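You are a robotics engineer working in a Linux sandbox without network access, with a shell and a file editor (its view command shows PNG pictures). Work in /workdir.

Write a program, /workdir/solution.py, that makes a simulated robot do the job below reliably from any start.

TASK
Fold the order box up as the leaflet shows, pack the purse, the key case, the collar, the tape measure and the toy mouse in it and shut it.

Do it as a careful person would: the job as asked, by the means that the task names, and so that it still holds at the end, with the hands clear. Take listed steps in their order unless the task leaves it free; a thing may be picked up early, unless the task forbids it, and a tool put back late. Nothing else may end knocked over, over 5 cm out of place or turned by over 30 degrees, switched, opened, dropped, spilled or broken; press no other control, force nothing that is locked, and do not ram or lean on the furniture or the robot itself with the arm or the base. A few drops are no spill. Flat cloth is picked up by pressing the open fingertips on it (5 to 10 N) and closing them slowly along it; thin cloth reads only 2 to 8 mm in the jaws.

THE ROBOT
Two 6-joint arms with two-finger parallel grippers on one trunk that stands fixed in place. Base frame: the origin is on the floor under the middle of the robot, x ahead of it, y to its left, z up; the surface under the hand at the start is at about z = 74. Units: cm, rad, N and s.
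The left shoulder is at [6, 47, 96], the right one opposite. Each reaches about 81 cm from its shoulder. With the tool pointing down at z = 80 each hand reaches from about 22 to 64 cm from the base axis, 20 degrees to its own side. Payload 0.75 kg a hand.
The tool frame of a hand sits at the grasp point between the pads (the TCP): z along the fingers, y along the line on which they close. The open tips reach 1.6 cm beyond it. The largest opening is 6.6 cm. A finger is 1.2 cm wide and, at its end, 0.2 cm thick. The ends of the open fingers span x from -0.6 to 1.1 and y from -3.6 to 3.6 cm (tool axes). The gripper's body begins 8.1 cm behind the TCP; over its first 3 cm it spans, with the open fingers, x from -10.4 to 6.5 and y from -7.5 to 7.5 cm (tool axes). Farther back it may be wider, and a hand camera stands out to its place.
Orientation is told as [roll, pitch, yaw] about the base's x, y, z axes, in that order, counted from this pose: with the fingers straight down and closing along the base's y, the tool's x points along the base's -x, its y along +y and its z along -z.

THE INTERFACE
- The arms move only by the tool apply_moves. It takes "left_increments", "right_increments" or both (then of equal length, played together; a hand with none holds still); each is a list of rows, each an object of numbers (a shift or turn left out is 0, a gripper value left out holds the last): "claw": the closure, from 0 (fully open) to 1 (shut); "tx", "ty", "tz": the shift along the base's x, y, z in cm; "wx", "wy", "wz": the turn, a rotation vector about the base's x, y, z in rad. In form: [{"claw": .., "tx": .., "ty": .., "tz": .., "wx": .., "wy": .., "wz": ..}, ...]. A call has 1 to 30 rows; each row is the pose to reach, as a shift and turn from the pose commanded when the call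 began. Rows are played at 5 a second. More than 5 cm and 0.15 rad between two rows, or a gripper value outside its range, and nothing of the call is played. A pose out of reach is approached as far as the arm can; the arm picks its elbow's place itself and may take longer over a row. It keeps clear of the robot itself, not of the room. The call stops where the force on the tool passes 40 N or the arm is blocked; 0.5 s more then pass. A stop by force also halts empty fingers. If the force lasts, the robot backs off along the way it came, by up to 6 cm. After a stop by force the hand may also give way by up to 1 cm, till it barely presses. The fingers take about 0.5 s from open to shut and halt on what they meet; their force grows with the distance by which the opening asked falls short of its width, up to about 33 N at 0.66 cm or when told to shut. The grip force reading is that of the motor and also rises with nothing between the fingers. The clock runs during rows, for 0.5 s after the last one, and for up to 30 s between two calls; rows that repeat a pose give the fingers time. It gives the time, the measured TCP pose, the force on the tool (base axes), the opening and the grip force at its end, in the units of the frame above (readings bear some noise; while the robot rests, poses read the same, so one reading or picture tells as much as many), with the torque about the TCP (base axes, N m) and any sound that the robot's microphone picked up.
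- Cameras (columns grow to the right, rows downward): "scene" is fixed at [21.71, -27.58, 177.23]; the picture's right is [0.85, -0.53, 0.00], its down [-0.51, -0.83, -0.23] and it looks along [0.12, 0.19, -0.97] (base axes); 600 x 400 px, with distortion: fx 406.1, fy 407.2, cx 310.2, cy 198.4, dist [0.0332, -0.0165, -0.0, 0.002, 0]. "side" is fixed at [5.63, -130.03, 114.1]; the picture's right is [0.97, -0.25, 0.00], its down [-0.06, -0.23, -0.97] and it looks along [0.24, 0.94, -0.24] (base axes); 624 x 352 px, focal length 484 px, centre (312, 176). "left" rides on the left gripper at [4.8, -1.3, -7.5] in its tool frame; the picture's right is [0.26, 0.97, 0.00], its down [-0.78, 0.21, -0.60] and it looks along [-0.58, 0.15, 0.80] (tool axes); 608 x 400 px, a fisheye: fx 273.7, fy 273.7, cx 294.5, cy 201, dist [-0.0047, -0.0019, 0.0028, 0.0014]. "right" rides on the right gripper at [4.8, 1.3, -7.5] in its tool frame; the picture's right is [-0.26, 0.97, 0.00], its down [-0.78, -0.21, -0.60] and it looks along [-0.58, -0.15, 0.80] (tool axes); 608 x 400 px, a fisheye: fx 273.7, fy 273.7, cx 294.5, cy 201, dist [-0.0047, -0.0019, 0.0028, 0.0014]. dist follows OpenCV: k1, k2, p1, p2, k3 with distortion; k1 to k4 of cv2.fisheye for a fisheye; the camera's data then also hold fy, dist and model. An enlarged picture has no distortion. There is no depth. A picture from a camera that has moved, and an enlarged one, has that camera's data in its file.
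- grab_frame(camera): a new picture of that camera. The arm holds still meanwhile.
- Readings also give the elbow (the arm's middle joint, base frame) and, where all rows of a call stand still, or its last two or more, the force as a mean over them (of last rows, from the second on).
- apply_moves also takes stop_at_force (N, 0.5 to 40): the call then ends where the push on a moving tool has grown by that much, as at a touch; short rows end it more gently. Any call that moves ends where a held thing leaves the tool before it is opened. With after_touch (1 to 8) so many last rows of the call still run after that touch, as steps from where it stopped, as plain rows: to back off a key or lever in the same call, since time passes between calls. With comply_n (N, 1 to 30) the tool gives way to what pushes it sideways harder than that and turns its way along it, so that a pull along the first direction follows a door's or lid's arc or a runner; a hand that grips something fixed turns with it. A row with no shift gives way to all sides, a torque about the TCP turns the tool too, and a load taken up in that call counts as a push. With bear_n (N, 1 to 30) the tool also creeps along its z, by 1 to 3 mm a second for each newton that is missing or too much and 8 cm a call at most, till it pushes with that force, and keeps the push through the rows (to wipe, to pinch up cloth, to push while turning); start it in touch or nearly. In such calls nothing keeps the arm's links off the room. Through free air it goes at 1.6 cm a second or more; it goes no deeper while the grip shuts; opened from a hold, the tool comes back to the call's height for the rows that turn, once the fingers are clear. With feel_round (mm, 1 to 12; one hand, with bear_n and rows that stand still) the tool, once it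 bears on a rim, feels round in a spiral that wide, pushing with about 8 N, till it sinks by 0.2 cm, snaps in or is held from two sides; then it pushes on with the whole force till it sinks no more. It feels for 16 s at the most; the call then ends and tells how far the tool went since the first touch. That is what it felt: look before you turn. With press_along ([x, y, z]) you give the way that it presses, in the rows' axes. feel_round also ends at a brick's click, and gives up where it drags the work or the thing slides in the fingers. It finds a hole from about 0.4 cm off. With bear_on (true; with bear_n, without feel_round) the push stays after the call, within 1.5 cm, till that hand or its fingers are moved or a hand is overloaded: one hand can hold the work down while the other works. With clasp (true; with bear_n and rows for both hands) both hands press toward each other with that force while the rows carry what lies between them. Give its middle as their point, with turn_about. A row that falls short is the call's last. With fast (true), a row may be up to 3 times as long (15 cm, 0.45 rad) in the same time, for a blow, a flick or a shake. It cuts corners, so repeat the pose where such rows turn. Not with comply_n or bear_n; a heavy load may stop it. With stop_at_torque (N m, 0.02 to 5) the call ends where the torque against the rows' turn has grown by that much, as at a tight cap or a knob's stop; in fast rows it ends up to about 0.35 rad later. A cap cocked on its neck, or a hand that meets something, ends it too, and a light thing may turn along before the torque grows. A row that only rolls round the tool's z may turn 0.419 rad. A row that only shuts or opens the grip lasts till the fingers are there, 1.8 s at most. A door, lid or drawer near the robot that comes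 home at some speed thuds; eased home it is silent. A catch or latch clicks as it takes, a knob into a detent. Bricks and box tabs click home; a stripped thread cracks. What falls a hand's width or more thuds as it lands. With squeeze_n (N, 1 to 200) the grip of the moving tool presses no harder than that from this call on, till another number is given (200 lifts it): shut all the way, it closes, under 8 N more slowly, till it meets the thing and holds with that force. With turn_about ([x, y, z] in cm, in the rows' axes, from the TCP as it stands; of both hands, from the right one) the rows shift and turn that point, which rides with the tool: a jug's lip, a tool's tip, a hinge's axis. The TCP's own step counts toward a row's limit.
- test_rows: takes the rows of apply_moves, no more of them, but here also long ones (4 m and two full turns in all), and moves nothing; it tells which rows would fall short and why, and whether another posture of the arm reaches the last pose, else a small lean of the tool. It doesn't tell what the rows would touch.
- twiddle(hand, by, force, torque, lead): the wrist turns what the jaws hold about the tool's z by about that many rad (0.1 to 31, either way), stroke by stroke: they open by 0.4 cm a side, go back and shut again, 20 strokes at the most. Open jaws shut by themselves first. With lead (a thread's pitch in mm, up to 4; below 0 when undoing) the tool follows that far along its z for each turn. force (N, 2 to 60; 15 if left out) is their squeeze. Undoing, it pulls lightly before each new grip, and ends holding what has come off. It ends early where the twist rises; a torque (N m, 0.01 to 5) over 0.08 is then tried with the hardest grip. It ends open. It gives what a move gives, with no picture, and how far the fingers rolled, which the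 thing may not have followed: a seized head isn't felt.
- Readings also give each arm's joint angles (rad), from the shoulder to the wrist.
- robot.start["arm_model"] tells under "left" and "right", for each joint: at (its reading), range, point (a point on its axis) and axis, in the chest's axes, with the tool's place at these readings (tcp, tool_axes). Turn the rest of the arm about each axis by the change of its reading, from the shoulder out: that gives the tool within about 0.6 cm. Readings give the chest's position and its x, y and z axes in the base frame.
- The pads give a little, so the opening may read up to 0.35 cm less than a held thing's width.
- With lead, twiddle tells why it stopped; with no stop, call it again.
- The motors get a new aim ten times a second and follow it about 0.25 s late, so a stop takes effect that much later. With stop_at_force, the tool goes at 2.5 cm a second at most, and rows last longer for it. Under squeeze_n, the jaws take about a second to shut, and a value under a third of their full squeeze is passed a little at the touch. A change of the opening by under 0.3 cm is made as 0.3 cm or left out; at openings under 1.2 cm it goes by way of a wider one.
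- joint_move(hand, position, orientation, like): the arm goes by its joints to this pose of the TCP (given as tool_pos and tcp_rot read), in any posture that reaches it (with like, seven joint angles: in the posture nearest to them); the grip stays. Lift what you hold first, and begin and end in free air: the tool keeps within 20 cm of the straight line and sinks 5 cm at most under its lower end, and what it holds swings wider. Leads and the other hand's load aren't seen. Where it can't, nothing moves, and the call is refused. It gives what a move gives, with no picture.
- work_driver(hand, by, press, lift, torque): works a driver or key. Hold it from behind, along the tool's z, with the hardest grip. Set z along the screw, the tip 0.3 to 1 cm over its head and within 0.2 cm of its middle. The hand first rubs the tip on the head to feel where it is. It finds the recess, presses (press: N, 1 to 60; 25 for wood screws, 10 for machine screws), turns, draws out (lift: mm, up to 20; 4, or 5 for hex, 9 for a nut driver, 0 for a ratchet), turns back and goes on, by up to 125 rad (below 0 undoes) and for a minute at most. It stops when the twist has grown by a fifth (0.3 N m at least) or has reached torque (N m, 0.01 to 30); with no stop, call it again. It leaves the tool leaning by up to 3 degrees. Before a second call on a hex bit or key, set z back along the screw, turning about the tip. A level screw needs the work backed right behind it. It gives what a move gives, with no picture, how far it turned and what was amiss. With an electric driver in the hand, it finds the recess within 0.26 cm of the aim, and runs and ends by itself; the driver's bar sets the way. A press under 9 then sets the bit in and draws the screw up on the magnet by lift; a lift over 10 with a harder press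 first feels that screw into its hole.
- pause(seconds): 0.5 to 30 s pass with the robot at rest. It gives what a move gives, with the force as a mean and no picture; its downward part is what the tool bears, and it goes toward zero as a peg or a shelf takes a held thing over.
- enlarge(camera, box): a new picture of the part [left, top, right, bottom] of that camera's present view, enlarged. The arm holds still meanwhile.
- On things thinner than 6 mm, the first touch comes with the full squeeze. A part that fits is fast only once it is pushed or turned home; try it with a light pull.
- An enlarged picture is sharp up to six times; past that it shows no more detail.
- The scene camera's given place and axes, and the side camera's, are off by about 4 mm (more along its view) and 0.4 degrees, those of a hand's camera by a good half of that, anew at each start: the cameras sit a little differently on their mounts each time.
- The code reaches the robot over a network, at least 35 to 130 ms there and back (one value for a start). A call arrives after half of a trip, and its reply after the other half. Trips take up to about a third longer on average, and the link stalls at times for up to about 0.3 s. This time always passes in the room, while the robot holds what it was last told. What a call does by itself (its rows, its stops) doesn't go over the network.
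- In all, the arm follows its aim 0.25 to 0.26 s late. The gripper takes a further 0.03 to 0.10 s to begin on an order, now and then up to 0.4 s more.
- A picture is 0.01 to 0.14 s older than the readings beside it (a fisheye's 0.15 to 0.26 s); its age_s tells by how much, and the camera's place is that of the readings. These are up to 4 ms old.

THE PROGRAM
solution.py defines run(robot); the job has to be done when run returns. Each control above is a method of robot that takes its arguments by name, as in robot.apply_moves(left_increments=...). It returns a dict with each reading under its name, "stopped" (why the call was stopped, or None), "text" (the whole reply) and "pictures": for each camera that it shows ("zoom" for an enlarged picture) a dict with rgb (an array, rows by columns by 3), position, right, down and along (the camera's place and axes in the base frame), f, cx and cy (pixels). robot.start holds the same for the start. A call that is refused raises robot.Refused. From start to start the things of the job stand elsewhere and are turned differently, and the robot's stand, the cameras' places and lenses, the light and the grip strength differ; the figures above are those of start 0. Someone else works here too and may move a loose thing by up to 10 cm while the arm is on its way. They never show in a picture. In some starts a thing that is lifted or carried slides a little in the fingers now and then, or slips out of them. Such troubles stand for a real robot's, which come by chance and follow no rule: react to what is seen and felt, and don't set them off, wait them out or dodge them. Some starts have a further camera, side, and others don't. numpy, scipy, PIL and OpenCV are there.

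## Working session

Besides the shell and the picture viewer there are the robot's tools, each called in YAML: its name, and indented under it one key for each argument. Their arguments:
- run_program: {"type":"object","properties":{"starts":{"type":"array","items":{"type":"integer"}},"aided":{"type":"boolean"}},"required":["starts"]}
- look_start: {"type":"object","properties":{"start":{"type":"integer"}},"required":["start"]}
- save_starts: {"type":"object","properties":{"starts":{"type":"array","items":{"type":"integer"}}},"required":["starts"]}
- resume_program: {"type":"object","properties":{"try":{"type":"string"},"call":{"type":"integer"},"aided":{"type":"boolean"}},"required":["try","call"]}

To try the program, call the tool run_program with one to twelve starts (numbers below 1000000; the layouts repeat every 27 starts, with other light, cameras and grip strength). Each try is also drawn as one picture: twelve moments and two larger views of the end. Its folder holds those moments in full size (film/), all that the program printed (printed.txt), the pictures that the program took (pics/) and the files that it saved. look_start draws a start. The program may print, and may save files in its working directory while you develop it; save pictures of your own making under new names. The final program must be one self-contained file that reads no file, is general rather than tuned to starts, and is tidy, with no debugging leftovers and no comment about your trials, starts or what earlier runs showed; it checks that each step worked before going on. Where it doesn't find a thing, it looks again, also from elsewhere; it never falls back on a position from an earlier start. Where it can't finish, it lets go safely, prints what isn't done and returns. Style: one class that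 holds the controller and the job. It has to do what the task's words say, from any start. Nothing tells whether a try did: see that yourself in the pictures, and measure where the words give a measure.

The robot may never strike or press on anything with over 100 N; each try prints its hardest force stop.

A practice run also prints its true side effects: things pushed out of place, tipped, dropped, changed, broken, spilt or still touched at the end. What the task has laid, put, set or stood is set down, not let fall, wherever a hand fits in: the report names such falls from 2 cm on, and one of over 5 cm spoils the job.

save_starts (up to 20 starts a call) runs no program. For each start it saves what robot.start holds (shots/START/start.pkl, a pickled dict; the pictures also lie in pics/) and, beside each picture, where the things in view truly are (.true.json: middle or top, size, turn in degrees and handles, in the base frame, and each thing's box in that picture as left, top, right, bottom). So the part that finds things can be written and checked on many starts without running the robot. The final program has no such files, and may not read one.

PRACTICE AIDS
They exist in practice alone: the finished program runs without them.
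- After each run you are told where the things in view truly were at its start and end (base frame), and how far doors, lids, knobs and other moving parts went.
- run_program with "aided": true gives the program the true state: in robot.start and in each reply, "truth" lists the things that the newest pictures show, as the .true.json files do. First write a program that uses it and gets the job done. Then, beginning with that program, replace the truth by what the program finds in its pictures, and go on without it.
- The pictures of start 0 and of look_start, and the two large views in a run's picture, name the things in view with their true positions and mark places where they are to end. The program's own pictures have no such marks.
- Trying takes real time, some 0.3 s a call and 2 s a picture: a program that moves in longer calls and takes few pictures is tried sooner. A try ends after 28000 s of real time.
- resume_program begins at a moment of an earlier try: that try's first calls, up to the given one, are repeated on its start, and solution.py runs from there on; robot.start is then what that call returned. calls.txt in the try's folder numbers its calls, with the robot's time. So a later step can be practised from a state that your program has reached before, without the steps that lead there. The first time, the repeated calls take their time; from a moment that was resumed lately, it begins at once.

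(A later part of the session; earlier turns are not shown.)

```bash
cd /workdir; cat src/00_head.py src/10_arms.py
```

```text
"""Folds the order box, packs the five goods in it and shuts it.

Units are cm, rad and s.  The box frame (u, v, z) has its origin under the middle of the base
panel, u across the box, v toward the front wall and z up from the table.
"""
import contextlib
import itertools
import re
from types import SimpleNamespace

import cv2
import numpy as np
from scipy import ndimage
from scipy.optimize import least_squares
from scipy.spatial.transform import Rotation

HANDS = ('left', 'right')
UP = np.array([0., 0., 1.])
HOME = np.diag([-1., 1., -1.])      # tool axes at roll = pitch = yaw = 0
JOINTS = [0, 1, 3, 4, 5, 6]         # the third reading belongs to no joint
ROW = ('tx', 'ty', 'tz', 'wx', 'wy', 'wz')
OPEN = 6.6
TIP = np.array([0.25, 0., 1.6])     # middle between the fingertips, in tool axes
CARD = 0.15
FREE = np.zeros(3)                  # no push
STIFFNESS = np.array([150, 290, 450, 95, 95, 20.]) * 100    # of the joints, N cm per rad

# Points on the outside of the shut fingers and of the gripper's body, in tool axes.
FINGERS = np.array([(.25 + side * (.6 + flare), finger * (.01 + out * (.2 + flare)), 1.6 - back)
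                    for back in (0, .8, 1.6, 2.4, 3.5, 5, 6.5, 8) for flare in [.36 * min(back, 6.5)]
                    for side in (-1, 0, 1) for finger in (-1, 1) for out in (0, 1)])
BODY = np.array([*itertools.product((-2.5, 2.5), (-7.5, -4, 0, 4, 7.5), (-8.1, -11)),
                 *itertools.product((-10.4, -6), (-3, 0, 3), (-9.5, -15)),
                 *itertools.product((4.5, 6.5), (-3, 0, 3), (-7.5, -11))])
FLY_X = 51.                         # the hands travel sideways no farther out than this
WORK = (53, 57, 63.5, 64), (17.5, 9, 7, -99)       # x and y of the line that the folding keeps to the right of

# The panels of the blank: what each hangs on, the way it lies from its crease, and its outline, which begins
# on that crease and runs anticlockwise.  Those on the far side (u > 0) are mirrored to the near side.
PANELS = {
    'base': (None, (0, 0), ((9.1, -8.45), (9.1, 8.45))),
    'front wall': ('base', (0, 1), ((9., 8.45), (9., 13.8))),
    'wall top': ('front wall', (0, 1), ((8.9, 13.8), (8.9, 14.3))),
    'inner wall': ('wall top', (0, 1), ((8.9, 14.3), (8.58, 19.69), (6.9, 19.69), (6.6, 19.89), (3.6, 19.89),
                                        (3.3, 19.69))),
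    'back wall': ('base', (0, -1), ((-9., -8.45), (-9., -14.))),
    'lid': ('back wall', (0, -1), ((-8.8, -14.), (-8.8, -30.1))),
    'flap': ('lid', (0, -1), ((-8.3, -30.1), (-7.1, -34.7))),
    'far wall': ('base', (1, 0), ((9.1, -8.2), (14.53, -8.2), (14.53, 8.25), (9.1, 8.25))),
    'far front ear': ('far wall', (0, 1), ((14.39, 8.25), (14.39, 12.25), (13.38, 14.29), (9.3, 14.29), (9.3, 8.25))),
    'far back ear': ('far wall', (0, -1), ((9.3, -8.2), (9.3, -14.09), (13.35, -14.09), (14.38, -12.08),
                                           (14.38, -8.2))),
    'far wing': ('lid', (1, 0), ((8.8, -29.59), (13.45, -27.73), (13.46, -19.5), (12.55, -17.67), (11.58, -16.18),
                                 (10.57, -15.1), (9.75, -14.58), (8.8, -14.3))),
}
for _name, (_parent, _way, _outline) in list(PANELS.items()):
    _mirrored = tuple((-u, v) for u, v in _outline[::-1])
    if _name.startswith('far'):
        PANELS[_name.replace('far', 'near')] = (_parent.replace('far', 'near'), (-_way[0], _way[1]), _mirrored)
    else:
        PANELS[_name] = (_parent, _way, _outline + _mirrored)

# Colours are log(red / green) and log(blue / green) against the white card.
WOOD, MAT = np.array([.165, -.27]), np.array([.3, -.04])
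# The goods in the order of packing: size, squareness of the outline, colour and its spread, range of
# brightness, and their place in the box.
GOODS = {name: SimpleNamespace(size=size, squareness=squareness, colour=colour, spread=spread, light=light, slot=slot)
         for name, size, squareness, colour, spread, light, slot in (
             ('toy mouse', (4.5, 2.6), 2, (.04, -.035), .14, (.22, .8), (0, 0)),
             ('key case', (5.6, 3.), 7, (-.44, -.29), .36, (.15, .9), (4.6, -3.4)),
             ('purse', (5., 4.2), 7, (-.33, .39), .4, (.15, .9), (-4.6, -3.2)),
             ('tape measure', (4.1, 4.1), 2, (.24, -1.05), .45, (.45, 1.3), (4.3, 2.7)),
             ('collar', (4., 4.), 2, (.56, -.03), .26, (.1, .6), (-4.3, 2.7)))}

# An arm's errors: zero, play and sag of each joint, then shift and turn of its camera's mount.
ERROR_MEAN = np.r_[np.zeros(12), np.radians([0, .2, .5, 0, 0, 0]), np.zeros(6)]
ERROR_SPREAD = np.r_[np.radians([1, 1, 1, 2.5, 1.5, 2.5]), np.radians([.08, .08, .08, .15, .1, .25]),
                     np.radians([.01, .6, 1, 1, 1, .01]), [.22] * 3, [.0045] * 3]


def spacing():
    """Weights on the panels' corners for points every half centimetre round them and just beyond; and their counts."""
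    outlines = [np.array(outline) for _, _, outline in PANELS.values()]
    corners, weights, counts = iter(np.eye(sum(map(len, outlines)))), [], []
    for outline in outlines:
        own, before = [next(corners) for _ in outline], len(weights)
        for k in range(len(outline)):
            count = int(2 * np.linalg.norm(outline[k] - outline[k - 1])) + 1
            weights += [[own[k - 1] + (own[k] - own[k - 1]) * (step + more) / count for more in (.5, .6)]
                        for step in range(count)]
        counts.append(len(weights) - before)
    return *np.moveaxis(weights, 1, 0), counts


BETWEEN = spacing()


class Trouble(Exception):
    """A step did not work out."""


def unit(v):
    return np.asarray(v, float) / np.linalg.norm(v)


def turn(rotvec):
    return cv2.Rodrigues(np.asarray(rotvec, float))[0]


def rotvec(matrix):
    return Rotation.from_matrix(matrix).as_rotvec()


def axes(fingers, closing):
    """Tool axes with the fingers along one direction, closing as nearly as can be along another."""
    z = unit(fingers)
    y = unit(closing - z * (z @ closing))
    return np.c_[np.cross(y, z), y, z]


def project(cam, points):
    x, y, z = np.moveaxis((points - cam.position) @ cam.axes, -1, 0)
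    k = cam.dist
    if cam.model == 'fisheye':
        r = np.hypot(x, y) + 1e-12
        t = np.minimum(np.arctan2(r, z), 1.5)
        gain = t * (1 + k[0] * t ** 2 + k[1] * t ** 4 + k[2] * t ** 6 + k[3] * t ** 8) / r
        x, y = x * gain, y * gain
    else:
        x, y = x / np.maximum(z, 1e-3), y / np.maximum(z, 1e-3)
        if k is not None:
            r = np.minimum(x * x + y * y, 2)
            gain = 1 + k[0] * r + k[1] * r ** 2 + k[4] * r ** 3
            x, y = (x * gain + 2 * k[2] * x * y + k[3] * (r + 2 * x * x),
                    y * gain + 2 * k[3] * x * y + k[2] * (r + 2 * y * y))
    return np.stack([cam.cx + cam.fx * x, cam.cy + cam.fy * y], -1)


def nudged(cam, change):
    """The camera shifted by change[:3] and turned by change[3:]."""
    return SimpleNamespace(**{**vars(cam), 'position': cam.position + change[:3],
                              'axes': turn(change[3:]) @ cam.axes})


def plan(scale, low=(10, -75), high=(85, 55)):
    """A grid of points on the table's plan, so many to the centimetre; rows run along x."""
    return np.stack(np.meshgrid(*(np.arange(a, b, 1 / scale) for a, b in zip(low, high)), indexing='ij'), -1)


def contrast(tint, light, size):
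    """How much each point differs from what lies so many points round it."""
    shade = np.clip(128 + 100 * np.dstack([tint, .3 * np.log(light)]), 0, 255).astype(np.uint8)
    return np.linalg.norm(shade.astype(float) - cv2.medianBlur(shade, size), axis=-1) / 100


def match(values, pattern):
    """The sum of the values under a pattern, for each of its places."""
    return cv2.matchTemplate(values.astype(np.float32), pattern.astype(np.float32), cv2.TM_CCORR)


def sample(image, pixels):
    """The picture's colours at these places; black beyond its border."""
    return np.stack([ndimage.map_coordinates(image[..., k], [pixels[..., 1], pixels[..., 0]], order=1)
                     for k in range(3)], -1)


class BoxJob:
    """The controller of the two arms and the job that they do."""

    def __init__(self, robot):
        self.robot = robot
        self.table = 74.
        self.box = np.array([40., 0, 0])        # x, y and yaw of the base panel
        self.folds = dict.fromkeys(PANELS, 0.)      # degrees by which each panel is turned up
        self.scene_error = np.zeros(6)
        self.scene = self.camera(robot.start['pictures']['scene'])
        self.views = []                 # pictures of the flat blank, for the calibration
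        self.places = []                # where the blank lay in them
        self.touches = []               # joint readings of fingertips that press on it
        self.white = {}                 # the card's colour in each camera
        self.heights = None             # of what stands about, over the plan of the table
        self.standing = False           # whether the box's walls are up
        self.goods = {}                 # x, y and yaw of each
        self.holder = None              # the hand that presses the box on the table
        self.carrying = False
        self.clicks = 0                 # heard so far
        self.leaflet = 99.              # x of the foot of the leaflet behind the work
        self.arms = {}
        for hand in HANDS:
            model = robot.start['arm_model'][hand]
            chest = np.array(robot.start['chest position'], float)
            axis = np.array(model['axis'], float)[JOINTS]
            self.arms[hand] = SimpleNamespace(
                at=np.array(model['at'])[JOINTS], limits=np.array(model['range'])[JOINTS],
                point=np.array(model['point'])[JOINTS] + chest, axis=axis / np.linalg.norm(axis, axis=1)[:, None],
                tcp=np.array(model['tcp']) + chest,
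                tool=Rotation.from_matrix(np.array(model['tool_axes']).T).as_matrix(),
                error=ERROR_MEAN.copy(), way=np.ones(6), opening=OPEN, lost=True, parked=False)
        self.take(robot.start)

    # ---------------------------------------------------------------- arms

    def take(self, reply):
        self.reply = reply
        self.clicks += sum(line.count('click') for line in reply['text'].splitlines() if line.startswith('heard'))
        for hand, arm in self.arms.items():
            arm.read = np.array(reply[hand + '_joint angles'])[JOINTS]

    def forward(self, arm, q):
        """TCP, tool axes, Jacobian and the weight on each joint, at joint angles q."""
        rot, shift, points, ways = np.eye(3), np.zeros(3), [], []
        for point, axis, angle in zip(arm.point, arm.axis, q - arm.at):
            points.append(rot @ point + shift)
            ways.append(rot @ axis)
            step = turn(ways[-1] * angle)
            rot, shift = step @ rot, step @ (shift - points[-1]) + points[-1]
        tcp, points, ways = rot @ arm.tcp + shift, np.array(points), np.array(ways)
        weight = np.zeros(6)
        for mass, centre, carriers in ((.35, points[2], 2), (.65, points[4], 3), (.25, tcp, 5)):
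            weight[:carriers] -= mass * np.cross(ways, centre - points)[:carriers, 2] / 100
        return SimpleNamespace(tcp=tcp, tool=rot @ arm.tool, points=points, weight=weight,
                               jacobian=np.vstack([np.cross(ways, tcp - points).T, ways.T]))

    def inverse(self, arm, tcp, tool, q):
        """Joint angles near q for this pose, or None."""
        q, scale = np.array(q, float), np.array([1, 1, 1, 30, 30, 30.])
        for _ in range(50):
            now = self.forward(arm, q)
            miss = np.r_[tcp - now.tcp, rotvec(tool @ now.tool.T)] * scale
            if np.abs(miss).max() < 2e-3:
                break
            jac = now.jacobian * scale[:, None]
            step = np.linalg.solve(jac.T @ jac + .3 * np.eye(6), jac.T @ miss)
            q += step * min(1, .3 / np.abs(step).max())
        inside = (q > arm.limits[:, 0] + .03).all() and (q < arm.limits[:, 1] - .03).all()
        return q if inside and np.abs(miss).max() < .05 and q[2] > .3 else None

    def posture(self, hand, tcp, tool):
        """The joint angles, with the elbow up and the forearm unrolled, for a pose; or None."""
        arm = self.arms[hand]
        was, out = arm.point[4] - arm.point[1], tcp - np.linalg.norm(arm.tcp - arm.point[4]) * tool[:, 2] - arm.point[1]
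        if np.linalg.norm(out) > np.linalg.norm(arm.point[[1, 4]] - arm.point[2], axis=1).sum() + 1:
            return None
        waist = arm.at[0] + arm.axis[0, 2] * np.arctan2(np.cross(was, out)[2], was[:2] @ out[:2])
        q = np.array([waist, .4, 1.4, 0, 1.2, 0])
        pose = self.forward(arm, q)
        q[5] = np.clip(rotvec(tool @ pose.tool.T) @ pose.jacobian[3:, 5], -2.9, 2.9)
        q = self.inverse(arm, tcp, tool, q)
        return q if q is not None and abs(q[3]) < 1.75 and q[4] > .15 else None

    def reaches(self, hand, point, tool):
        """Whether the fingertips come to a point with elbow and wrist still bent, and some roll to spare."""
        postures = (self.posture(hand, point - tool @ TIP - tool[:, 2] * back, tool) for back in (0, 8))
        return all(q is not None and q[2] > .42 and q[4] > .25 and abs(q[5]) < 2.8 for q in postures)

    @staticmethod
    def deviation(error, way, weight):
        """How far the joints truly stand from their readings."""
        return error[:6] + error[6:12] * way + error[12:18] * weight

    @staticmethod
    def lag(way, weight):
        """How far the joints' readings come to rest from their aim, by friction and weight."""
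        forth = np.array([-3, -4 + 16 * weight[1], -2, -4, -4, -3])
        back = np.array([3, 5 + 75 * weight[1], 14, 4, 4, 3])
        return ((way > 0) * forth + (way < 0) * back) / 1000

    def angles(self, hand):
        arm = self.arms[hand]
        return arm.read + self.deviation(arm.error, arm.way, self.forward(arm, arm.read).weight)

    def tip(self, hand, finger=0):
        """Where a fingertip (finger = 1 or -1, on the tool's y) or the middle between them is."""
        now = self.forward(self.arms[hand], self.angles(hand))
        return now.tcp + now.tool @ (TIP + [0, finger * self.arms[hand].opening / 2, 0])

    def aim(self, hand, finger=0):
        """Where it has been sent."""
        arm = self.arms[hand]
        return arm.goal[0] + arm.goal[1] @ (TIP + [0, finger * arm.opening / 2, 0])

    def synchronise(self, hand, rise=1.):
        """Rises a little by a move to an absolute pose, so that the commanded pose is known."""
        arm = self.arms[hand]
        now = self.forward(arm, arm.read)
        place = now.tcp + rise * UP
        self.take(self.robot.joint_move(hand=hand, position=place.tolist(),
                                        orientation=Rotation.from_matrix(now.tool @ HOME).as_euler('xyz').tolist()))
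        arm.command = self.inverse(arm, place, now.tool, arm.read)
        if arm.command is None:
            arm.command = arm.read.copy()
        arm.origin, arm.lost = (place, now.tool), False
        self.settle(hand)

    def settle(self, hand):
        """Takes the hand's present pose for its goal."""
        arm = self.arms[hand]
        arm.last = self.angles(hand)
        now = self.forward(arm, arm.last)
        arm.goal, arm.push = (now.tcp, now.tool), FREE

    def line(self, hand, stops, finger=0, step=1.5):
        """Poses along straight lines through stops of (fingertip, tool axes, opening, push); None keeps one."""
        arm = self.arms[hand]
        was, poses = (self.aim(hand, finger), arm.goal[1], arm.opening, arm.push), []
        for stop in stops:
            stop = (*stop, None, None, None) if isinstance(stop, tuple) else (stop, None, None, None)
            to = tuple(old if new is None else new for old, new in zip(was, stop))
            swing = rotvec(to[1] @ was[1].T)
            count = int(max(np.linalg.norm(to[0] - was[0]) / step, np.linalg.norm(swing) / .08,
                            abs(to[2] - was[2]) / (2 * step), np.linalg.norm(to[3] - was[3]) / 6)) + 1
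            for share in np.arange(1, count + 1) / count:
                point, opening, push = (was[k] + (to[k] - was[k]) * share for k in (0, 2, 3))
                tool = turn(swing * share) @ was[1]
                lever = tool @ (TIP + [0, finger * opening / 2, 0])
                poses.append((point - lever, tool, opening, np.r_[push, np.cross(lever, push)]))
            was = to
        return poses

    def commands(self, hand, poses):
        """The joint aims that bring the hand truly along these poses, with their pushes."""
        arm = self.arms[hand]
        q, last, way, plan = self.angles(hand), arm.last, arm.way, []
        for tcp, tool, opening, wrench in poses:
            q = self.inverse(arm, tcp, tool, q)
            if q is None:
                raise Trouble(f'the {hand} hand does not reach {tcp.round(1)}')
            pose = self.forward(arm, q)
            strain = pose.jacobian.T @ wrench / STIFFNESS
            moving = np.abs(q + .3 * strain - last) > .0015
            new_way = np.where(moving, np.sign(q + .3 * strain - last), way)
            friction = [self.deviation(arm.error, w, pose.weight) + self.lag(w, pose.weight) for w in (way, new_way)]
            if not plan and (new_way != way)[1:3].any():     # take up the friction before setting off
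                plan.append((arm.command + friction[0] - friction[1], arm.opening))
            way, last = new_way, np.where(moving, q + .3 * strain, last)
            before, aim = plan[-1][0] if plan else arm.command, q + strain - friction[1]
            shift, swing = np.linalg.norm((pose.jacobian @ (aim - before)).reshape(2, 3), axis=1)
            plan += [(part, opening) for part in np.linspace(before, aim, int(max(shift / 4.8, swing / .145)) + 2)[1:]]
        return plan, way, last

    def play(self, paths, rest=0, **options):
        """Moves the hands together along their poses and rests there for so many rows."""
        plans = {}
        for hand, poses in paths.items():
            arm = self.arms[hand]
            plans[hand], arm.way, arm.last = self.commands(hand, poses)
            arm.goal, arm.push, arm.parked = poses[-1][:2], poses[-1][3][:3], False
        count, first, slips = max(map(len, plans.values())) + rest, 0, 0
        while first < count:
            standing = {hand: [(arm.command, None)] for hand, arm in self.arms.items()}
            rows = {hand: self.rows(hand, [plan[min(k, len(plan) - 1)] for k in range(first, min(first + 30, count))])
                    for hand, plan in plans.items()}
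            stop = self.send(rows, **options)
            if not stop:
                first += 30
                continue
            # Card that touches both fingers passes for a held thing, and the robot stops when it lets go.
            slip, slips = re.search(r'row (\d+).*held thing left', stop), slips + 1
            if not slip or self.carrying or slips > 6:
                for hand, arm in self.arms.items():
                    arm.way = np.zeros(6)
                    self.settle(hand)
                raise Trouble(f'a move was stopped: {stop}')
            first, plans = first + int(slip[1]) - 1, {**standing, **plans}

    def rows(self, hand, plan):
        """The rows of one call for these joint aims and openings."""
        arm, rows = self.arms[hand], []
        for arm.command, opening in plan:
            pose = self.forward(arm, arm.command)
            row = np.r_[pose.tcp - arm.origin[0], rotvec(pose.tool @ arm.origin[1].T)]
            rows.append(dict(zip(ROW, row.round(6).tolist())))
            if opening not in (None, arm.opening):
                rows[-1]['claw'], arm.opening = float(np.clip(1 - opening / OPEN, 0, 1)), opening
        arm.origin = pose.tcp, pose.tool
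        return rows

    def send(self, rows, **options):
        """Plays rows; if they fail, it tells why, and both hands' aims are then where they stand."""
        try:
            self.take(self.robot.apply_moves(**{hand + '_increments': rows[hand] for hand in rows}, **options))
            stop = self.reply['stopped']
            for short in re.finditer(r'short by ([\d.]+) cm and ([\d.]+) rad', self.reply['text']):
                stop = stop or (short[0] if float(short[1]) > 1 or float(short[2]) > .1 else None)
                for hand in rows:
                    self.arms[hand].lost = True
        except self.robot.Refused as refusal:
            stop = str(refusal)
        if stop:
            for hand, arm in self.arms.items():
                pose = self.forward(arm, arm.read)
                arm.command, arm.origin, arm.lost = arm.read.copy(), (pose.tcp, pose.tool), True
                arm.opening = self.width(hand)
        return stop

    def width(self, hand):
        return float(np.clip(self.reply[hand + '_grip_width'], 0, OPEN))

    def move(self, hand, *stops, finger=0, step=1.5, rest=0, **options):
        self.play({hand: self.line(hand, stops, finger, step)}, rest, **options)

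    def flight(self, hand, point, tool, opening=None, finger=0, step=4.):
        """Poses of a flight through free air: the wrist unwinds, and the hand keeps back from the leaflets."""
        def straight(one, other):
            return np.linspace(one, other, int(np.ceil(abs(one[0] - other[0]) / 2.5)) + 1)[1:]

        arm = self.arms[hand]
        if arm.lost:
            self.synchronise(hand)
        opening = arm.opening if opening is None else opening
        tcp = point - tool @ (TIP + [0, finger * opening / 2, 0])
        start, end = self.angles(hand), self.posture(hand, tcp, tool)
        if end is None:
            raise Trouble(f'the {hand} hand does not reach {tcp.round(1)}')
        begin = self.forward(arm, start)
        first, last = (np.minimum(place, [FLY_X, np.inf, np.inf]) for place in (begin.tcp, tcp))
        speeds = [self.forward(arm, start + (end - start) * share).jacobian @ (end - start) for share in (0, .5, 1)]
        count = int(max(max(np.linalg.norm(s[:3]) / step, np.linalg.norm(s[3:]) / .125) for s in speeds)) + 2
        poses = [(place, begin.tool, arm.opening) for place in straight(begin.tcp, first)]
        for share in np.arange(1, count + 1) / count:
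            pose, place = self.forward(arm, start + (end - start) * share), first + (last - first) * share
            poses.append((np.r_[place[:2], max(place[2], pose.tcp[2])], pose.tool,
                          arm.opening + (opening - arm.opening) * share))
        poses += [(place, tool, opening) for place in straight(last, tcp)]
        return [(*pose, np.zeros(6)) for pose in poses]

    def fly(self, hand, point, tool, opening=None, finger=0, rest=0):
        self.play({hand: self.flight(hand, point, tool, opening, finger)}, rest)

    def grip(self, hand, opening, newtons, rows=1):
        """Closes the fingers toward an opening, no harder than that; gives the opening they come to."""
        self.send({hand: [{'claw': 1 - opening / OPEN}] * rows}, squeeze_n=newtons)
        self.arms[hand].opening = self.width(hand)
        return self.arms[hand].opening

    def wait(self, seconds):
        self.take(self.robot.pause(seconds=seconds))

    def park(self, *hands):
        """Draws the hands back and takes them out of the scene camera's view of the work."""
        hands, low = [hand for hand in hands if not self.arms[hand].parked], {}
        for hand in hands:
            fingers, height = self.arms[hand].goal[1][:, 2], self.aim(hand)[2] - self.table
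            if height < 8:
                low[hand] = self.line(hand, [(self.aim(hand) + .6 * UP, None, None, FREE),
                                             self.aim(hand) + (9 - height) * fingers / min(fingers[2], -.7)], step=2.5)
        if low:
            self.play(low)
        if hands:
            self.play({hand: self.flight(hand, np.array([26, 46 if hand == 'left' else -52, self.table + 27]), HOME)
                       for hand in hands}, rest=1)
        for hand in hands:
            self.arms[hand].parked = True
            self.holder = None if hand == self.holder else self.holder

    def let_go(self):
        """Opens the fingers and parks the hands."""
        self.carrying = False
        for hand in HANDS:
            if not self.arms[hand].parked:
                self.grip(hand, min(OPEN, self.width(hand) + 1), 200)
                self.settle(hand)
        try:
            self.park(*HANDS)
        except Trouble:     # no straight way leads out of this posture
            for hand in HANDS:
                self.synchronise(hand, 0 if self.arms[hand].parked else 12)
            self.park(*HANDS)

    def recover(self, trouble):
        print(f'Trying again, as {trouble}.')
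        self.let_go()
```

```bash
cd /workdir; cat src/30_fold.py
```

```text
    # ---------------------------------------------------------------- folding

    def stance(self, side, toward, tilt=0., lean=0., skew=0., bulge=1):
        """Tool axes for a pair of fingers, and which of them stands on the given side (box axes).

        tilt lowers that finger, lean lays the hand over toward the second direction, skew turns it
        about the upright; the hand's bulge points that way too (1) or the other way (-1).
        """
        tilt, lean, skew = np.radians([tilt, lean, skew])
        side, toward = self.along(*side), self.along(*toward)
        out, over = side * np.cos(skew) + toward * np.sin(skew), toward * np.cos(skew) - side * np.sin(skew)
        back = (UP * np.cos(tilt) + out * np.sin(tilt)) * np.cos(lean) + over * np.sin(lean)
        tool = axes(-back, out * np.cos(tilt) - UP * np.sin(tilt))
        return (tool, 1) if tool[:, 0] @ toward * bulge < 0 else (tool * [-1, -1, 1], -1)

    def leaning(self, hand, point, lean):
        """Tool axes of a hand that leans toward its shoulder, its bulge on the upper side."""
        home = unit((self.arms[hand].point[1] - point) * [1, 1, 0])
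        tool = axes(-UP * np.cos(np.radians(lean)) - home * np.sin(np.radians(lean)), np.cross(UP, home))
        return tool if tool[:, 0] @ home > 0 else tool * [-1, -1, 1]

    def shift_blank(self, place):
        """Slides the blank to a place, a fingertip of each hand pressing on it."""
        def choose(hand, v, best):
            leans = sorted(range(0, 45, 5), key=lambda lean: abs(lean - best))
            for u, lean in itertools.product((np.clip(32 - self.at(0, v)[0], 0, 6), -7), leans):
                spots[hand], tools[hand] = (u, v), self.leaning(hand, self.at(u, v), lean)
                if all(self.reaches(hand, self.at(u, v, 0, box), tools[hand]) for box in (self.box, place)):
                    return
            raise Trouble(f'the {hand} hand does not reach the box')

        spots, tools = {}, {}
        choose('left', 1.5 if self.standing else 11 if self.folds['inner wall'] else 16.5, 25)
        choose('right', -18, 10)
        self.play({hand: self.flight(hand, self.at(*spots[hand], 7), tools[hand], 0) for hand in HANDS})
        self.play({hand: self.line(hand, [self.at(*spots[hand], 1.2)], step=2.5) for hand in HANDS})
        level = dict.fromkeys(HANDS, .3)
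        for _ in range(2):      # a fingertip that sinks below its aim has not yet met the card
            self.play({hand: self.line(hand, [(self.at(*spots[hand], level[hand]), None, None, -9 * UP)], step=.4)
                       for hand in HANDS})
            level = {hand: min(level[hand], self.tip(hand)[2] - self.table) for hand in HANDS}
            print('  level', np.array(list(level.values())), end='')  #D
        travel = {hand: self.at(*spots[hand], 0, place) - self.at(*spots[hand]) for hand in HANDS}
        count = int(max(map(np.linalg.norm, travel.values())) / .8) + 1
        between = [self.box + (place - self.box) * share for share in np.arange(1, count + 1) / count]
        push = {hand: 4 * unit(travel[hand]) - 9 * UP for hand in HANDS}
        self.play({hand: [self.line(hand, [(self.at(*spots[hand], level[hand], box), None, None, push[hand])])[-1]
                          for box in between] for hand in HANDS}, rest=1)
        self.play({hand: self.line(hand, [(self.at(*spots[hand], z, place), None, None, FREE) for z in (.8, 8)])
                   for hand in HANDS})

    def touch_down(self, hand, point, newtons, finger=0):
        """Sets a fingertip on a surface near this point and presses so hard; gives the point of touch."""
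        self.move(hand, point + .9 * UP, finger=finger, step=3)
        self.move(hand, point + .1 * UP, (point, None, None, -newtons * UP), finger=finger, step=.45)
        return np.r_[point[:2], self.tip(hand, finger)[2]]

    def insist(self, hand, point, direction, finger=0, most=22):
        """Pushes harder along a direction till the fingertip has come as far as this point."""
        push = max(self.arms[hand].push @ direction, 0)
        for _ in range(5):
            short = (point - self.tip(hand, finger)) @ direction
            if short < .12 or push >= most:
                break
            push = min(push + 2 + 7 * short, most)
            self.move(hand, (point, None, None, push * direction), finger=finger, rest=1)

    def hold(self, hand, v, lean, opening, newtons):
        """Presses the base panel on the table, leaning toward the hand's own side."""
        if self.holder == hand:
            return
        self.park(*HANDS)
        tool, _ = self.stance((1, 0), (0, 1 if hand == 'left' else -1), lean=lean)
        spot = self.at(0, v, CARD + .1 + .6 * np.sin(np.radians(lean)))
        self.fly(hand, spot + 8.5 * tool[:, 2] / tool[2, 2], tool, opening)
        self.touch_down(hand, spot, newtons)
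        self.holder = hand

    def crack(self, edge, side, width, toward, bulge, roll, span, bite, hand='right'):
        """Starts a flat panel's crease; gives a picture of it, unless the fingers have felt its edge to the end.

        One fingertip pins the card behind the crease, the other bites on the cut edge, and the hand rolls
        over the first.  A short first stroke leaves the edge a little off the table for a better bite.
        """
        def tool(tilt):
            return self.stance(side, toward, tilt, 0, 0, bulge)[0]

        def roll_to(*tilts, opening=None, rest=0):
            arm.opening = self.width(hand)
            pivot = np.r_[self.tip(hand, -outer)[:2], spot[2] + CARD]
            self.move(hand, *((pivot, tool(tilt), opening, press) for tilt in tilts), finger=-outer, step=9, rest=rest)
            log.append(self.width(hand))  #D

        def twist():
            return np.cross(out, UP) @ self.reply[hand + '_torque']

        arm, out, outer = self.arms[hand], self.along(*side), self.stance(side, toward, 0, 0, 0, bulge)[1]
        spot, press = self.at(*edge, .1) + .4 * out, -22 * UP - 2 * out
        self.fly(hand, spot + 6 * UP - out, tool(3.4), min(OPEN, width + span), outer)
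        self.touch_down(hand, spot, 13, outer)
        self.move(hand, (spot - .6 * out, None, None, -14 * UP - 4 * out), finger=outer, step=.3)
        log = [self.tip(hand, outer)[2] - self.table]  #D
        spot, level = self.tip(hand, outer) + .15 * UP, 2.4
        self.move(hand, (spot, None, None, press), (spot, tool(2.9)), finger=outer)
        lost_to_friction = np.clip(24 - np.linalg.norm(self.reply[hand + '_ft_force']), 0, 8)
        press = press - lost_to_friction * UP
        self.move(hand, (spot, None, None, press), (spot, tool(level)), finger=outer)
        first = twist()
        twists = [first]  #D
        while level > -.5 and twist() > max(first - .4, -.35):      # till the inner fingertip takes the load
            level -= .3
            self.move(hand, (spot, tool(level)), finger=outer)
            twists.append(twist())  #D
        log += [level, -press[2], self.width(hand)]  #D
        self.grip(hand, width - .1, 8)
        roll_to(level - .8, level - 1.6)
        roll_to(level - 1.6, opening=min(OPEN, self.width(hand) + .45), rest=3)
        roll_to(level - .7, level + .2)
        self.grip(hand, width - .3, bite)
        log.append(self.width(hand))  #D
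        roll_to(*(level - np.array([.5, 1.2, 2, 3, 4])))
        roll_to(*np.linspace(-4.5, -13, 7))
        roll_to(*np.linspace(-15, -roll, 9), rest=6)
        print('  crack', bite, np.round(log, 2), 'g', self.reply[hand + '_grip_force'], 'F', np.linalg.norm(self.reply[hand + '_ft_force']).round(), np.round(twists, 1))  #D
        pivot, held = self.tip(hand, -outer), self.reply[hand + '_grip_force'] > 1
        self.move(hand, (pivot, None, min(OPEN, arm.opening + .5), FREE), (pivot + .8 * UP, None, OPEN),
                  pivot + 7 * UP - 6 * out, finger=-outer)
        self.grip(hand, OPEN, 200)
        return None if held else self.snap(hand)

    def fold_over(self, name, hinge, side, toward, width, angle, dwell, lean, tilt=3., slide=0., hand='right'):
        """Hooks a started panel by its edge and lays it over, so that it stays standing; gives a picture of it."""
        def ray(degrees):
            return out * np.cos(np.radians(degrees)) + UP * np.sin(np.radians(degrees))

        tool, finger = self.stance(side, toward, tilt, lean)
        hinge, out, over = self.at(*hinge, .1 + .6 * np.sin(np.radians(lean))), self.along(*side), self.along(*toward)
        now, reach = self.folds[name], width - 1.2
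        below = hinge + width * ray(now) - min(1.5, width * ray(now)[2] - .1) * UP
        self.fly(hand, np.r_[(below + 1.2 * out)[:2], hinge[2] + 8], tool, OPEN, finger)
        self.move(hand, below + 1.2 * out + 1.4 * UP, finger=finger, step=3)
        self.move(hand, below + 1.2 * out, below + .2 * out, below - .6 * out + .4 * UP,
                  *(hinge + width * ray(degrees) - .8 * out - 1.2 * UP
                    for degrees in (30, 45, 60) if degrees > now + 12),
                  *[(hinge + reach * ray(80) + slide * over, None, 2.5)] * int(now < 60),
                  *((hinge + reach * ray(degrees) + slide * over, None, 2.5) for degrees in np.linspace(100, angle, 3)),
                  finger=finger, step=.9)
        self.insist(hand, hinge + reach * ray(angle) + slide * over, ray(angle + 90), finger)
        d=self.tip(hand,finger)-hinge; print('  tip angle',round(np.degrees(np.arctan2(d[2],d@out))),'r',round(np.hypot(d[2],d@out),1),'push',np.linalg.norm(self.arms[hand].push).round())  #D
        self.see('  over', hinge, half=9)  #D
        self.wait(dwell)
        back = (reach, angle - 25), (reach, .62 * angle), (width + 1.5, .6 * angle)
        self.move(hand, *((hinge + radius * ray(degrees) + slide * over, None, None, FREE) for radius, degrees in back),
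                  (hinge + 12 * UP + slide * over, None, OPEN), finger=finger, step=1.2, rest=2)
        return self.snap(hand)

    def fold_ear(self, name, hand, lean):
        """Sweeps an ear round with the outer fingertip, low down, then squeezes it toward its wall; gives a picture."""
        def spot(beyond, inside):
            return self.at((9.1 - inside) * su, (8.25 + beyond) * sv, 1.7)

        def arc(radius, degrees):
            return spot(radius * np.cos(np.radians(degrees)), radius * np.sin(np.radians(degrees)))

        su, sv, now = 1 if 'far' in name else -1, 1 if 'front' in name else -1, round(self.folds[name])
        tilted, outer = self.stance((su, 0), (0, sv), 4, lean)
        tool = self.stance((su, 0), (0, sv), 0, lean)[0]
        self.fly(hand, arc(5.2, now - 30) + 7 * UP, tilted, OPEN, outer)
        self.move(hand, arc(5.2, now - 30), finger=outer)
        self.move(hand, *(arc(4.5, degrees) for degrees in np.linspace(now, 100, 6)),
                  (spot(-.6, 2.5), tool, 2.), spot(1.1, 2.5), finger=outer, step=.9)
        self.move(hand, (spot(1.1, -1.8), None, 6.3), (spot(-1.5, -1.4), None, 5.9), (spot(-2.5, -.05), None, 3.8),
                  (spot(-3.4, .25), None, 2.2), finger=outer, step=.9)
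        self.see('  squeezed', spot(0, 0), half=9)  #D
        self.wait(3)
        self.move(hand, (spot(-2.5, 0), None, 3.8), (spot(-1.5, -.3), None, 4.8), (spot(1.5, -1), None, 5.4),
                  spot(2.5, -1), spot(4, -1) + 6 * UP, (spot(5, -.5) + 10 * UP, None, OPEN),
                  finger=outer, step=1.2, rest=2)
        return self.snap(hand)

    def raise_front(self, hand='left'):
        """Hooks the inner wall's edge and lifts the front wall against the ears, which sets its crease."""
        def arc(radius, degrees):
            return self.at(0, 8.45 + radius * np.cos(np.radians(degrees)), radius * np.sin(np.radians(degrees)))

        tool, outer = self.stance((0, 1), (-1, 0), 30, 0, 0, -1)
        self.fly(hand, self.at(0, 20.6, 7), tool, OPEN, outer)
        self.move(hand, self.at(0, 20.6, 1.5), finger=outer, step=3)
        self.move(hand, self.at(0, 20.6, .4), self.at(0, 18.2, .5), arc(9.7, 15),
                  *(arc(9.6, degrees) for degrees in (30, 45, 60, 75, 90, 102)), finger=outer, step=.9)
        self.see('  up', self.at(0, 8, 4), half=11)  #D
        self.wait(2)
        self.move(hand, arc(9.6, 75), arc(10.5, 55), arc(14, 48), finger=outer, step=2)
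        self.see('  free', self.at(0, 10, 4), half=11)  #D

    def astride(self, v, z, tilt, opening, newtons=0.):
        """A stop for the inner one of two fingers on either side of the front wall."""
        tool, _ = self.stance((0, 1), (-1, 0), tilt, np.interp(tilt, (12, 45), (14, 0)), 0, -1)
        return self.at(0, v, z), tool, opening, -newtons * UP

    def roll_front(self, hand='left'):
        """Rolls the inner wall over the ears with one finger while the other backs the wall."""
        stop, inner = self.astride, -self.stance((0, 1), (-1, 0), 0, 0, 0, -1)[1]
        self.fly(hand, *stop(17.5, 8, 45, 4)[:3], inner)
        # Of the two creases at the top, the outer one has to give first, so the push begins close to them.
        self.move(hand, self.at(0, 13, 7.7), self.at(0, 8.5, 7.9), finger=inner, step=.9)
        for pose in (self.at(0, 6.8, 7.3), stop(6.2, 6.2, 42, 3.6, 3), stop(6.5, 5, 25, 2.6, 6),
                     stop(4.4, 4.2, 8, 4.3, 2)):
            self.move(hand, pose, finger=inner, step=.4)
            self.see('  roll', self.at(0, 8, 4), half=11)  #D
        self.move(hand, stop(5, 2.6, 3, 3.7, 4), stop(6, 1.5, 0, 2.6, 4), stop(6.2, .5, 0, 2.4, 8),
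                  finger=inner, step=.5, rest=1)
        self.see('  low', self.at(0, 8, 4), half=11); self.show(hand,'  ',inner)  #D
        # The tabs have to ride over the base, so the finger pushes at the very foot and lifts a little.
        self.move(hand, stop(6.2, .5, 0, 2.4), stop(7, .65, 0, 1.55), stop(7.9, .9, 0, .6),
                  finger=inner, step=.3, rest=2)

    def straddle_front(self, hand='left'):
        """Comes down over the rolled front wall with a finger on either side."""
        stop, inner = self.astride, -self.stance((0, 1), (-1, 0), 0, 0, 0, -1)[1]
        self.fly(hand, *stop(5.5, 9, 0, 4.8)[:3], inner)
        self.move(hand, stop(5.5, 1.8, 0, 4.8), stop(7.9, 1.6, 0, .6), finger=inner, step=.9, rest=2)

    def seat_front(self, hand='left'):
        """Pinches the wall, wipes the tabs down into their slots with a light grip and presses them home."""
        self.grip(hand, 0, 200)
        self.see('  pinched', self.at(0, 8, 4), half=11); self.show(hand)  #D
        self.grip(hand, 0, 6)
        self.move(hand, (self.tip(hand) - .4 * UP, None, None, -18 * UP), step=.2, rest=3)
        self.see('  wiped', self.at(0, 8, 4), half=11); self.show(hand)  #D
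        self.grip(hand, 3, 200)
        self.move(hand, (self.at(0, 8.2, 1), None, None, FREE), self.at(0, 8.2, 8))
        top, tool = self.at(0, 8.2, 5.5), self.stance((1, 0), (0, 1), lean=5)[0]
        self.fly(hand, top + 2.5 * UP, tool, 0)
        self.touch_down(hand, top, 20)
        self.see('  seated', self.at(0, 8, 4), half=11)  #D
        self.move(hand, (top + UP, None, None, FREE), (top + 7 * UP, None, OPEN), rest=2)
        return self.snap(hand)

    def swung(self, degrees, length=1., height=0.):
        """A length along a panel that has swung up from the back by so many degrees, and a height over it."""
        c, s = np.cos(np.radians(degrees)), np.sin(np.radians(degrees))
        return self.along(0, height * s - length * c, length * s + height * c)

    def lift_lid(self, hand='right'):
        """Lifts the lid by its near wing, which swivels between the pads; the pull bends the back wall's crease."""
        def stop(degrees, length=14.8, height=3., opening=None, pull=0.):
            normal = self.along(-1, 0) + self.swung(degrees, 0, .22)
            fingers = self.swung(.2 * degrees, 0, -1)
            tool = axes(fingers - unit(normal) * (fingers @ unit(normal)), normal)
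            return hinge + self.swung(degrees, length, height), tool, opening, self.swung(degrees, pull, .6 * pull)

        hinge = self.at(-8.15, -8.45)
        self.fly(hand, *stop(0, height=9, opening=5)[:3])
        self.move(hand, stop(0))
        self.grip(hand, 0, 12, 2)
        self.move(hand, *(stop(degrees, pull=3.5) for degrees in range(8, 65, 8)))
        self.see('  lifted', self.at(0, -18, 6), half=18, both=1); self.show(hand)  #D
        self.wait(3)
        self.move(hand, *(stop(degrees) for degrees in (54, 44, 34, 26)), rest=1)
        self.see('  lowered', self.at(0, -18, 6), half=18, both=1); self.show(hand)  #D
        self.move(hand, stop(26, opening=4), stop(32, 15, 10, 4), step=2.5)
        self.grip(hand, OPEN, 200)
        return self.snap(hand)

    def push_lid(self, wall, lid, length, lean, push=0.):
        """A stop for the closed fingers on the lid's outside, at these angles of the back wall and the lid."""
        point = self.at(0, -8.45) + self.swung(wall, 5.55) + self.swung(wall + lid, length, -.45)
        return point, self.stance((1, 0), (0, -1), lean=lean)[0], 0, self.swung(wall + lid, 0, push)

    def raise_lid(self, hand='right'):
        """Goes under the lid and pushes the back wall upright."""
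        self.fly(hand, self.at(0, -33, 14), self.stance((1, 0), (0, -1), lean=45)[0], 0)
        self.move(hand, self.at(0, -32, 3), self.at(0, -26.3, 3), step=2.5)
        self.see('  under', self.at(0, -18, 6), half=18, both=1)  #D
        self.move(hand, *(self.push_lid(wall, lid, 13 + wall / 100, 45) for wall, lid in
                          ((20, 0), (35, 2), (50, 4), (65, 6), (80, 8), (92, 12))), step=2)
        self.see('  up', self.at(0, -10, 10), half=18, both=1)  #D
        self.wait(8)
        self.move(hand, self.push_lid(75, 5, 14, 45), self.push_lid(50, 0, 16, 45), (self.at(0, -31, 18), None, OPEN),
                  step=2.5, rest=2)
        return self.snap(hand)

    def shut(self):
        """The right hand swings the lid over and spans its crease; the left tucks the flap in and presses it home."""
        def tool(tilt):
            return self.stance((0, -1), (-1, 0), tilt, 5, 0, -1)[0]

        def span(lid, push, gap=0.):
            foot, start, ray = self.at(0, -8.65 - gap, 4.1), hinge + self.swung(90 + lid, 0, -.15), self.swung(90 + lid)
            ahead = (start - foot) @ ray
            point = start + ray * (np.sqrt(ahead ** 2 + OPEN ** 2 - (start - foot) @ (start - foot)) - ahead)
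            return point, tool(np.degrees(np.arcsin((point - foot)[2] / OPEN))), OPEN, self.swung(90 + lid, 0, push)

        def flap(lid, bend, off=.25, push=0.):
            lever = np.interp(lid, (62, 80), (3.5, 2.4))
            point = hinge + self.swung(90 + lid, 16.1) + self.swung(90 + lid + bend, lever, -off)
            return point, tool(-40), 0, self.swung(90 + lid + bend, 0, push)

        def tuck():
            """Bends the flap well back while the lid is high, then lowers both; False if it catches on the wall."""
            self.fly('left', self.at(0, 13, 14), tool(-40), 0)
            self.move('right', span(58, 3), finger=front, step=.4)
            self.see('  left off', P, half=14); self.show('right','',front)  #D
            self.move('left', flap(58, 62, 1.8), flap(58, 72), step=1)
            for lid, bend in ((59, 88), (61, 102), (68, 105), (74, 103), (80, 100)):
                self.play({'left': self.line('left', [flap(lid, bend, push=3)], step=.4),
                           'right': self.line('right', [span(lid, 3)], front, step=.12)}, rest=1)
                self.see(f'  tuck {lid} {bend}', P, half=11); self.show('left')  #D
                if lid > 70 and (self.tip('left') - self.aim('left'))[2] > .45:
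                    self.move('left', (self.tip('left') + self.along(0, 4, 1), None, None, FREE), step=.8)
                    return False
            return True

        P = self.at(0, 0, 6)  #D
        hinge, top = self.at(0, -8.45, 5.55), self.at(0, 8.1, 5.9)
        front = -self.stance((0, -1), (-1, 0), 0, 0, 0, -1)[1]
        self.park(*HANDS)
        self.fly('left', top + 4 * UP, self.stance((1, 0), (0, 1), lean=40)[0], 0)
        self.touch_down('left', top, 12)
        self.fly('right', self.at(0, -33, 16), tool(45), 0)
        self.move('right', self.at(0, -30, 5), step=3)
        self.move('right', *(self.push_lid(wall, lid, 13 + wall / 100, 45)[0] for wall, lid in
                             ((25, 0), (35, 2), (50, 4), (65, 6), (80, 8), (91, 12))), finger=front, step=1.6)
        self.see('  up', P, half=14)  #D
        self.move('right', (self.push_lid(90, 18, 11, 45)[0], None, OPEN), self.push_lid(90, 25, 7, 45)[0],
                  finger=front, step=1)
        self.see('  slid', P, half=14)  #D
        self.move('right', span(38, 3, 1.6), span(53, 3), finger=front, step=.5)
        self.see('  spanned', P, half=14)  #D
        self.move('left', (top + self.along(0, .4, .6), None, None, FREE), self.at(0, 14, 11), step=2.5)
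        if not any(tuck() for _ in range(3)):
            raise Trouble('the flap catches on the front wall')
        self.move('left', (self.at(0, 9, 7.5), None, None, FREE), self.at(0, 9, 10), (self.at(0, 6.5, 9.5), tool(-25)))
        self.see('  in', P, half=11)  #D
        home = self.at(0, 6.5, 5.6)
        self.play({'left': self.line('left', [self.at(0, 6.5, 6), (home, None, None, -2 * UP)], step=.4),
                   'right': self.line('right', [span(85, 2)], front, step=.1)})
        self.insist('left', home, -UP, most=10)
        self.see('  pressed', P, half=11, both=1); self.show('left')  #D
        self.wait(10)
        self.move('right', (self.aim('right') + self.along(0, -1, 1), None, None, FREE), self.at(0, -11, 15), step=1.5)
        self.see('  right off', P, half=11, both=1)  #D
        self.move('left', (self.at(0, 6.5, 6.5), None, None, FREE), self.at(0, 9, 14), step=1)

    def press_lid(self, hand='left'):
        """Presses a lid home that stands ajar."""
        self.fly(hand, self.at(0, 5, 13), self.stance((1, 0), (0, 1), lean=20)[0], 0)
        self.move(hand, self.at(0, 6.5, 8), self.at(0, 6.5, 6), (self.at(0, 6.5, 5.6), None, None, -2 * UP), step=.4)
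        self.insist(hand, self.at(0, 6.5, 5.6), -UP, most=10)
        self.wait(15)
        self.move(hand, (self.at(0, 6.5, 6.5), None, None, FREE), self.at(0, 9, 14), step=1)

    def lid_is_down(self, hand='left'):
        """Looks at the front: the bright lid has to begin right at the top of the duller wall."""
        self.fly(hand, self.at(0, 17, 12), self.stance((1, 0), (0, 1), lean=25, bulge=-1)[0], OPEN, rest=2)
        cam, grid = self.snap(hand), plan(2.5, (-4, 2.4), (4.1, 10.1))
        self.park(hand)
        colours = sample(cam.image, project(cam, self.at(grid[..., 0], grid[..., 1], 5.7)))
        light = np.percentile(colours[..., 1], 75, axis=0)
        bright = light > .75 * light.max()
        edge = grid[0, bright, 1].max()
        print('  lid', (100 * light / self.white[hand][1]).round().astype(int), edge)  #D
        return light.max() > .6 * self.white[hand][1] and 7.4 < edge < 9.9 and bright[grid[0, :, 1] < edge].all()
```

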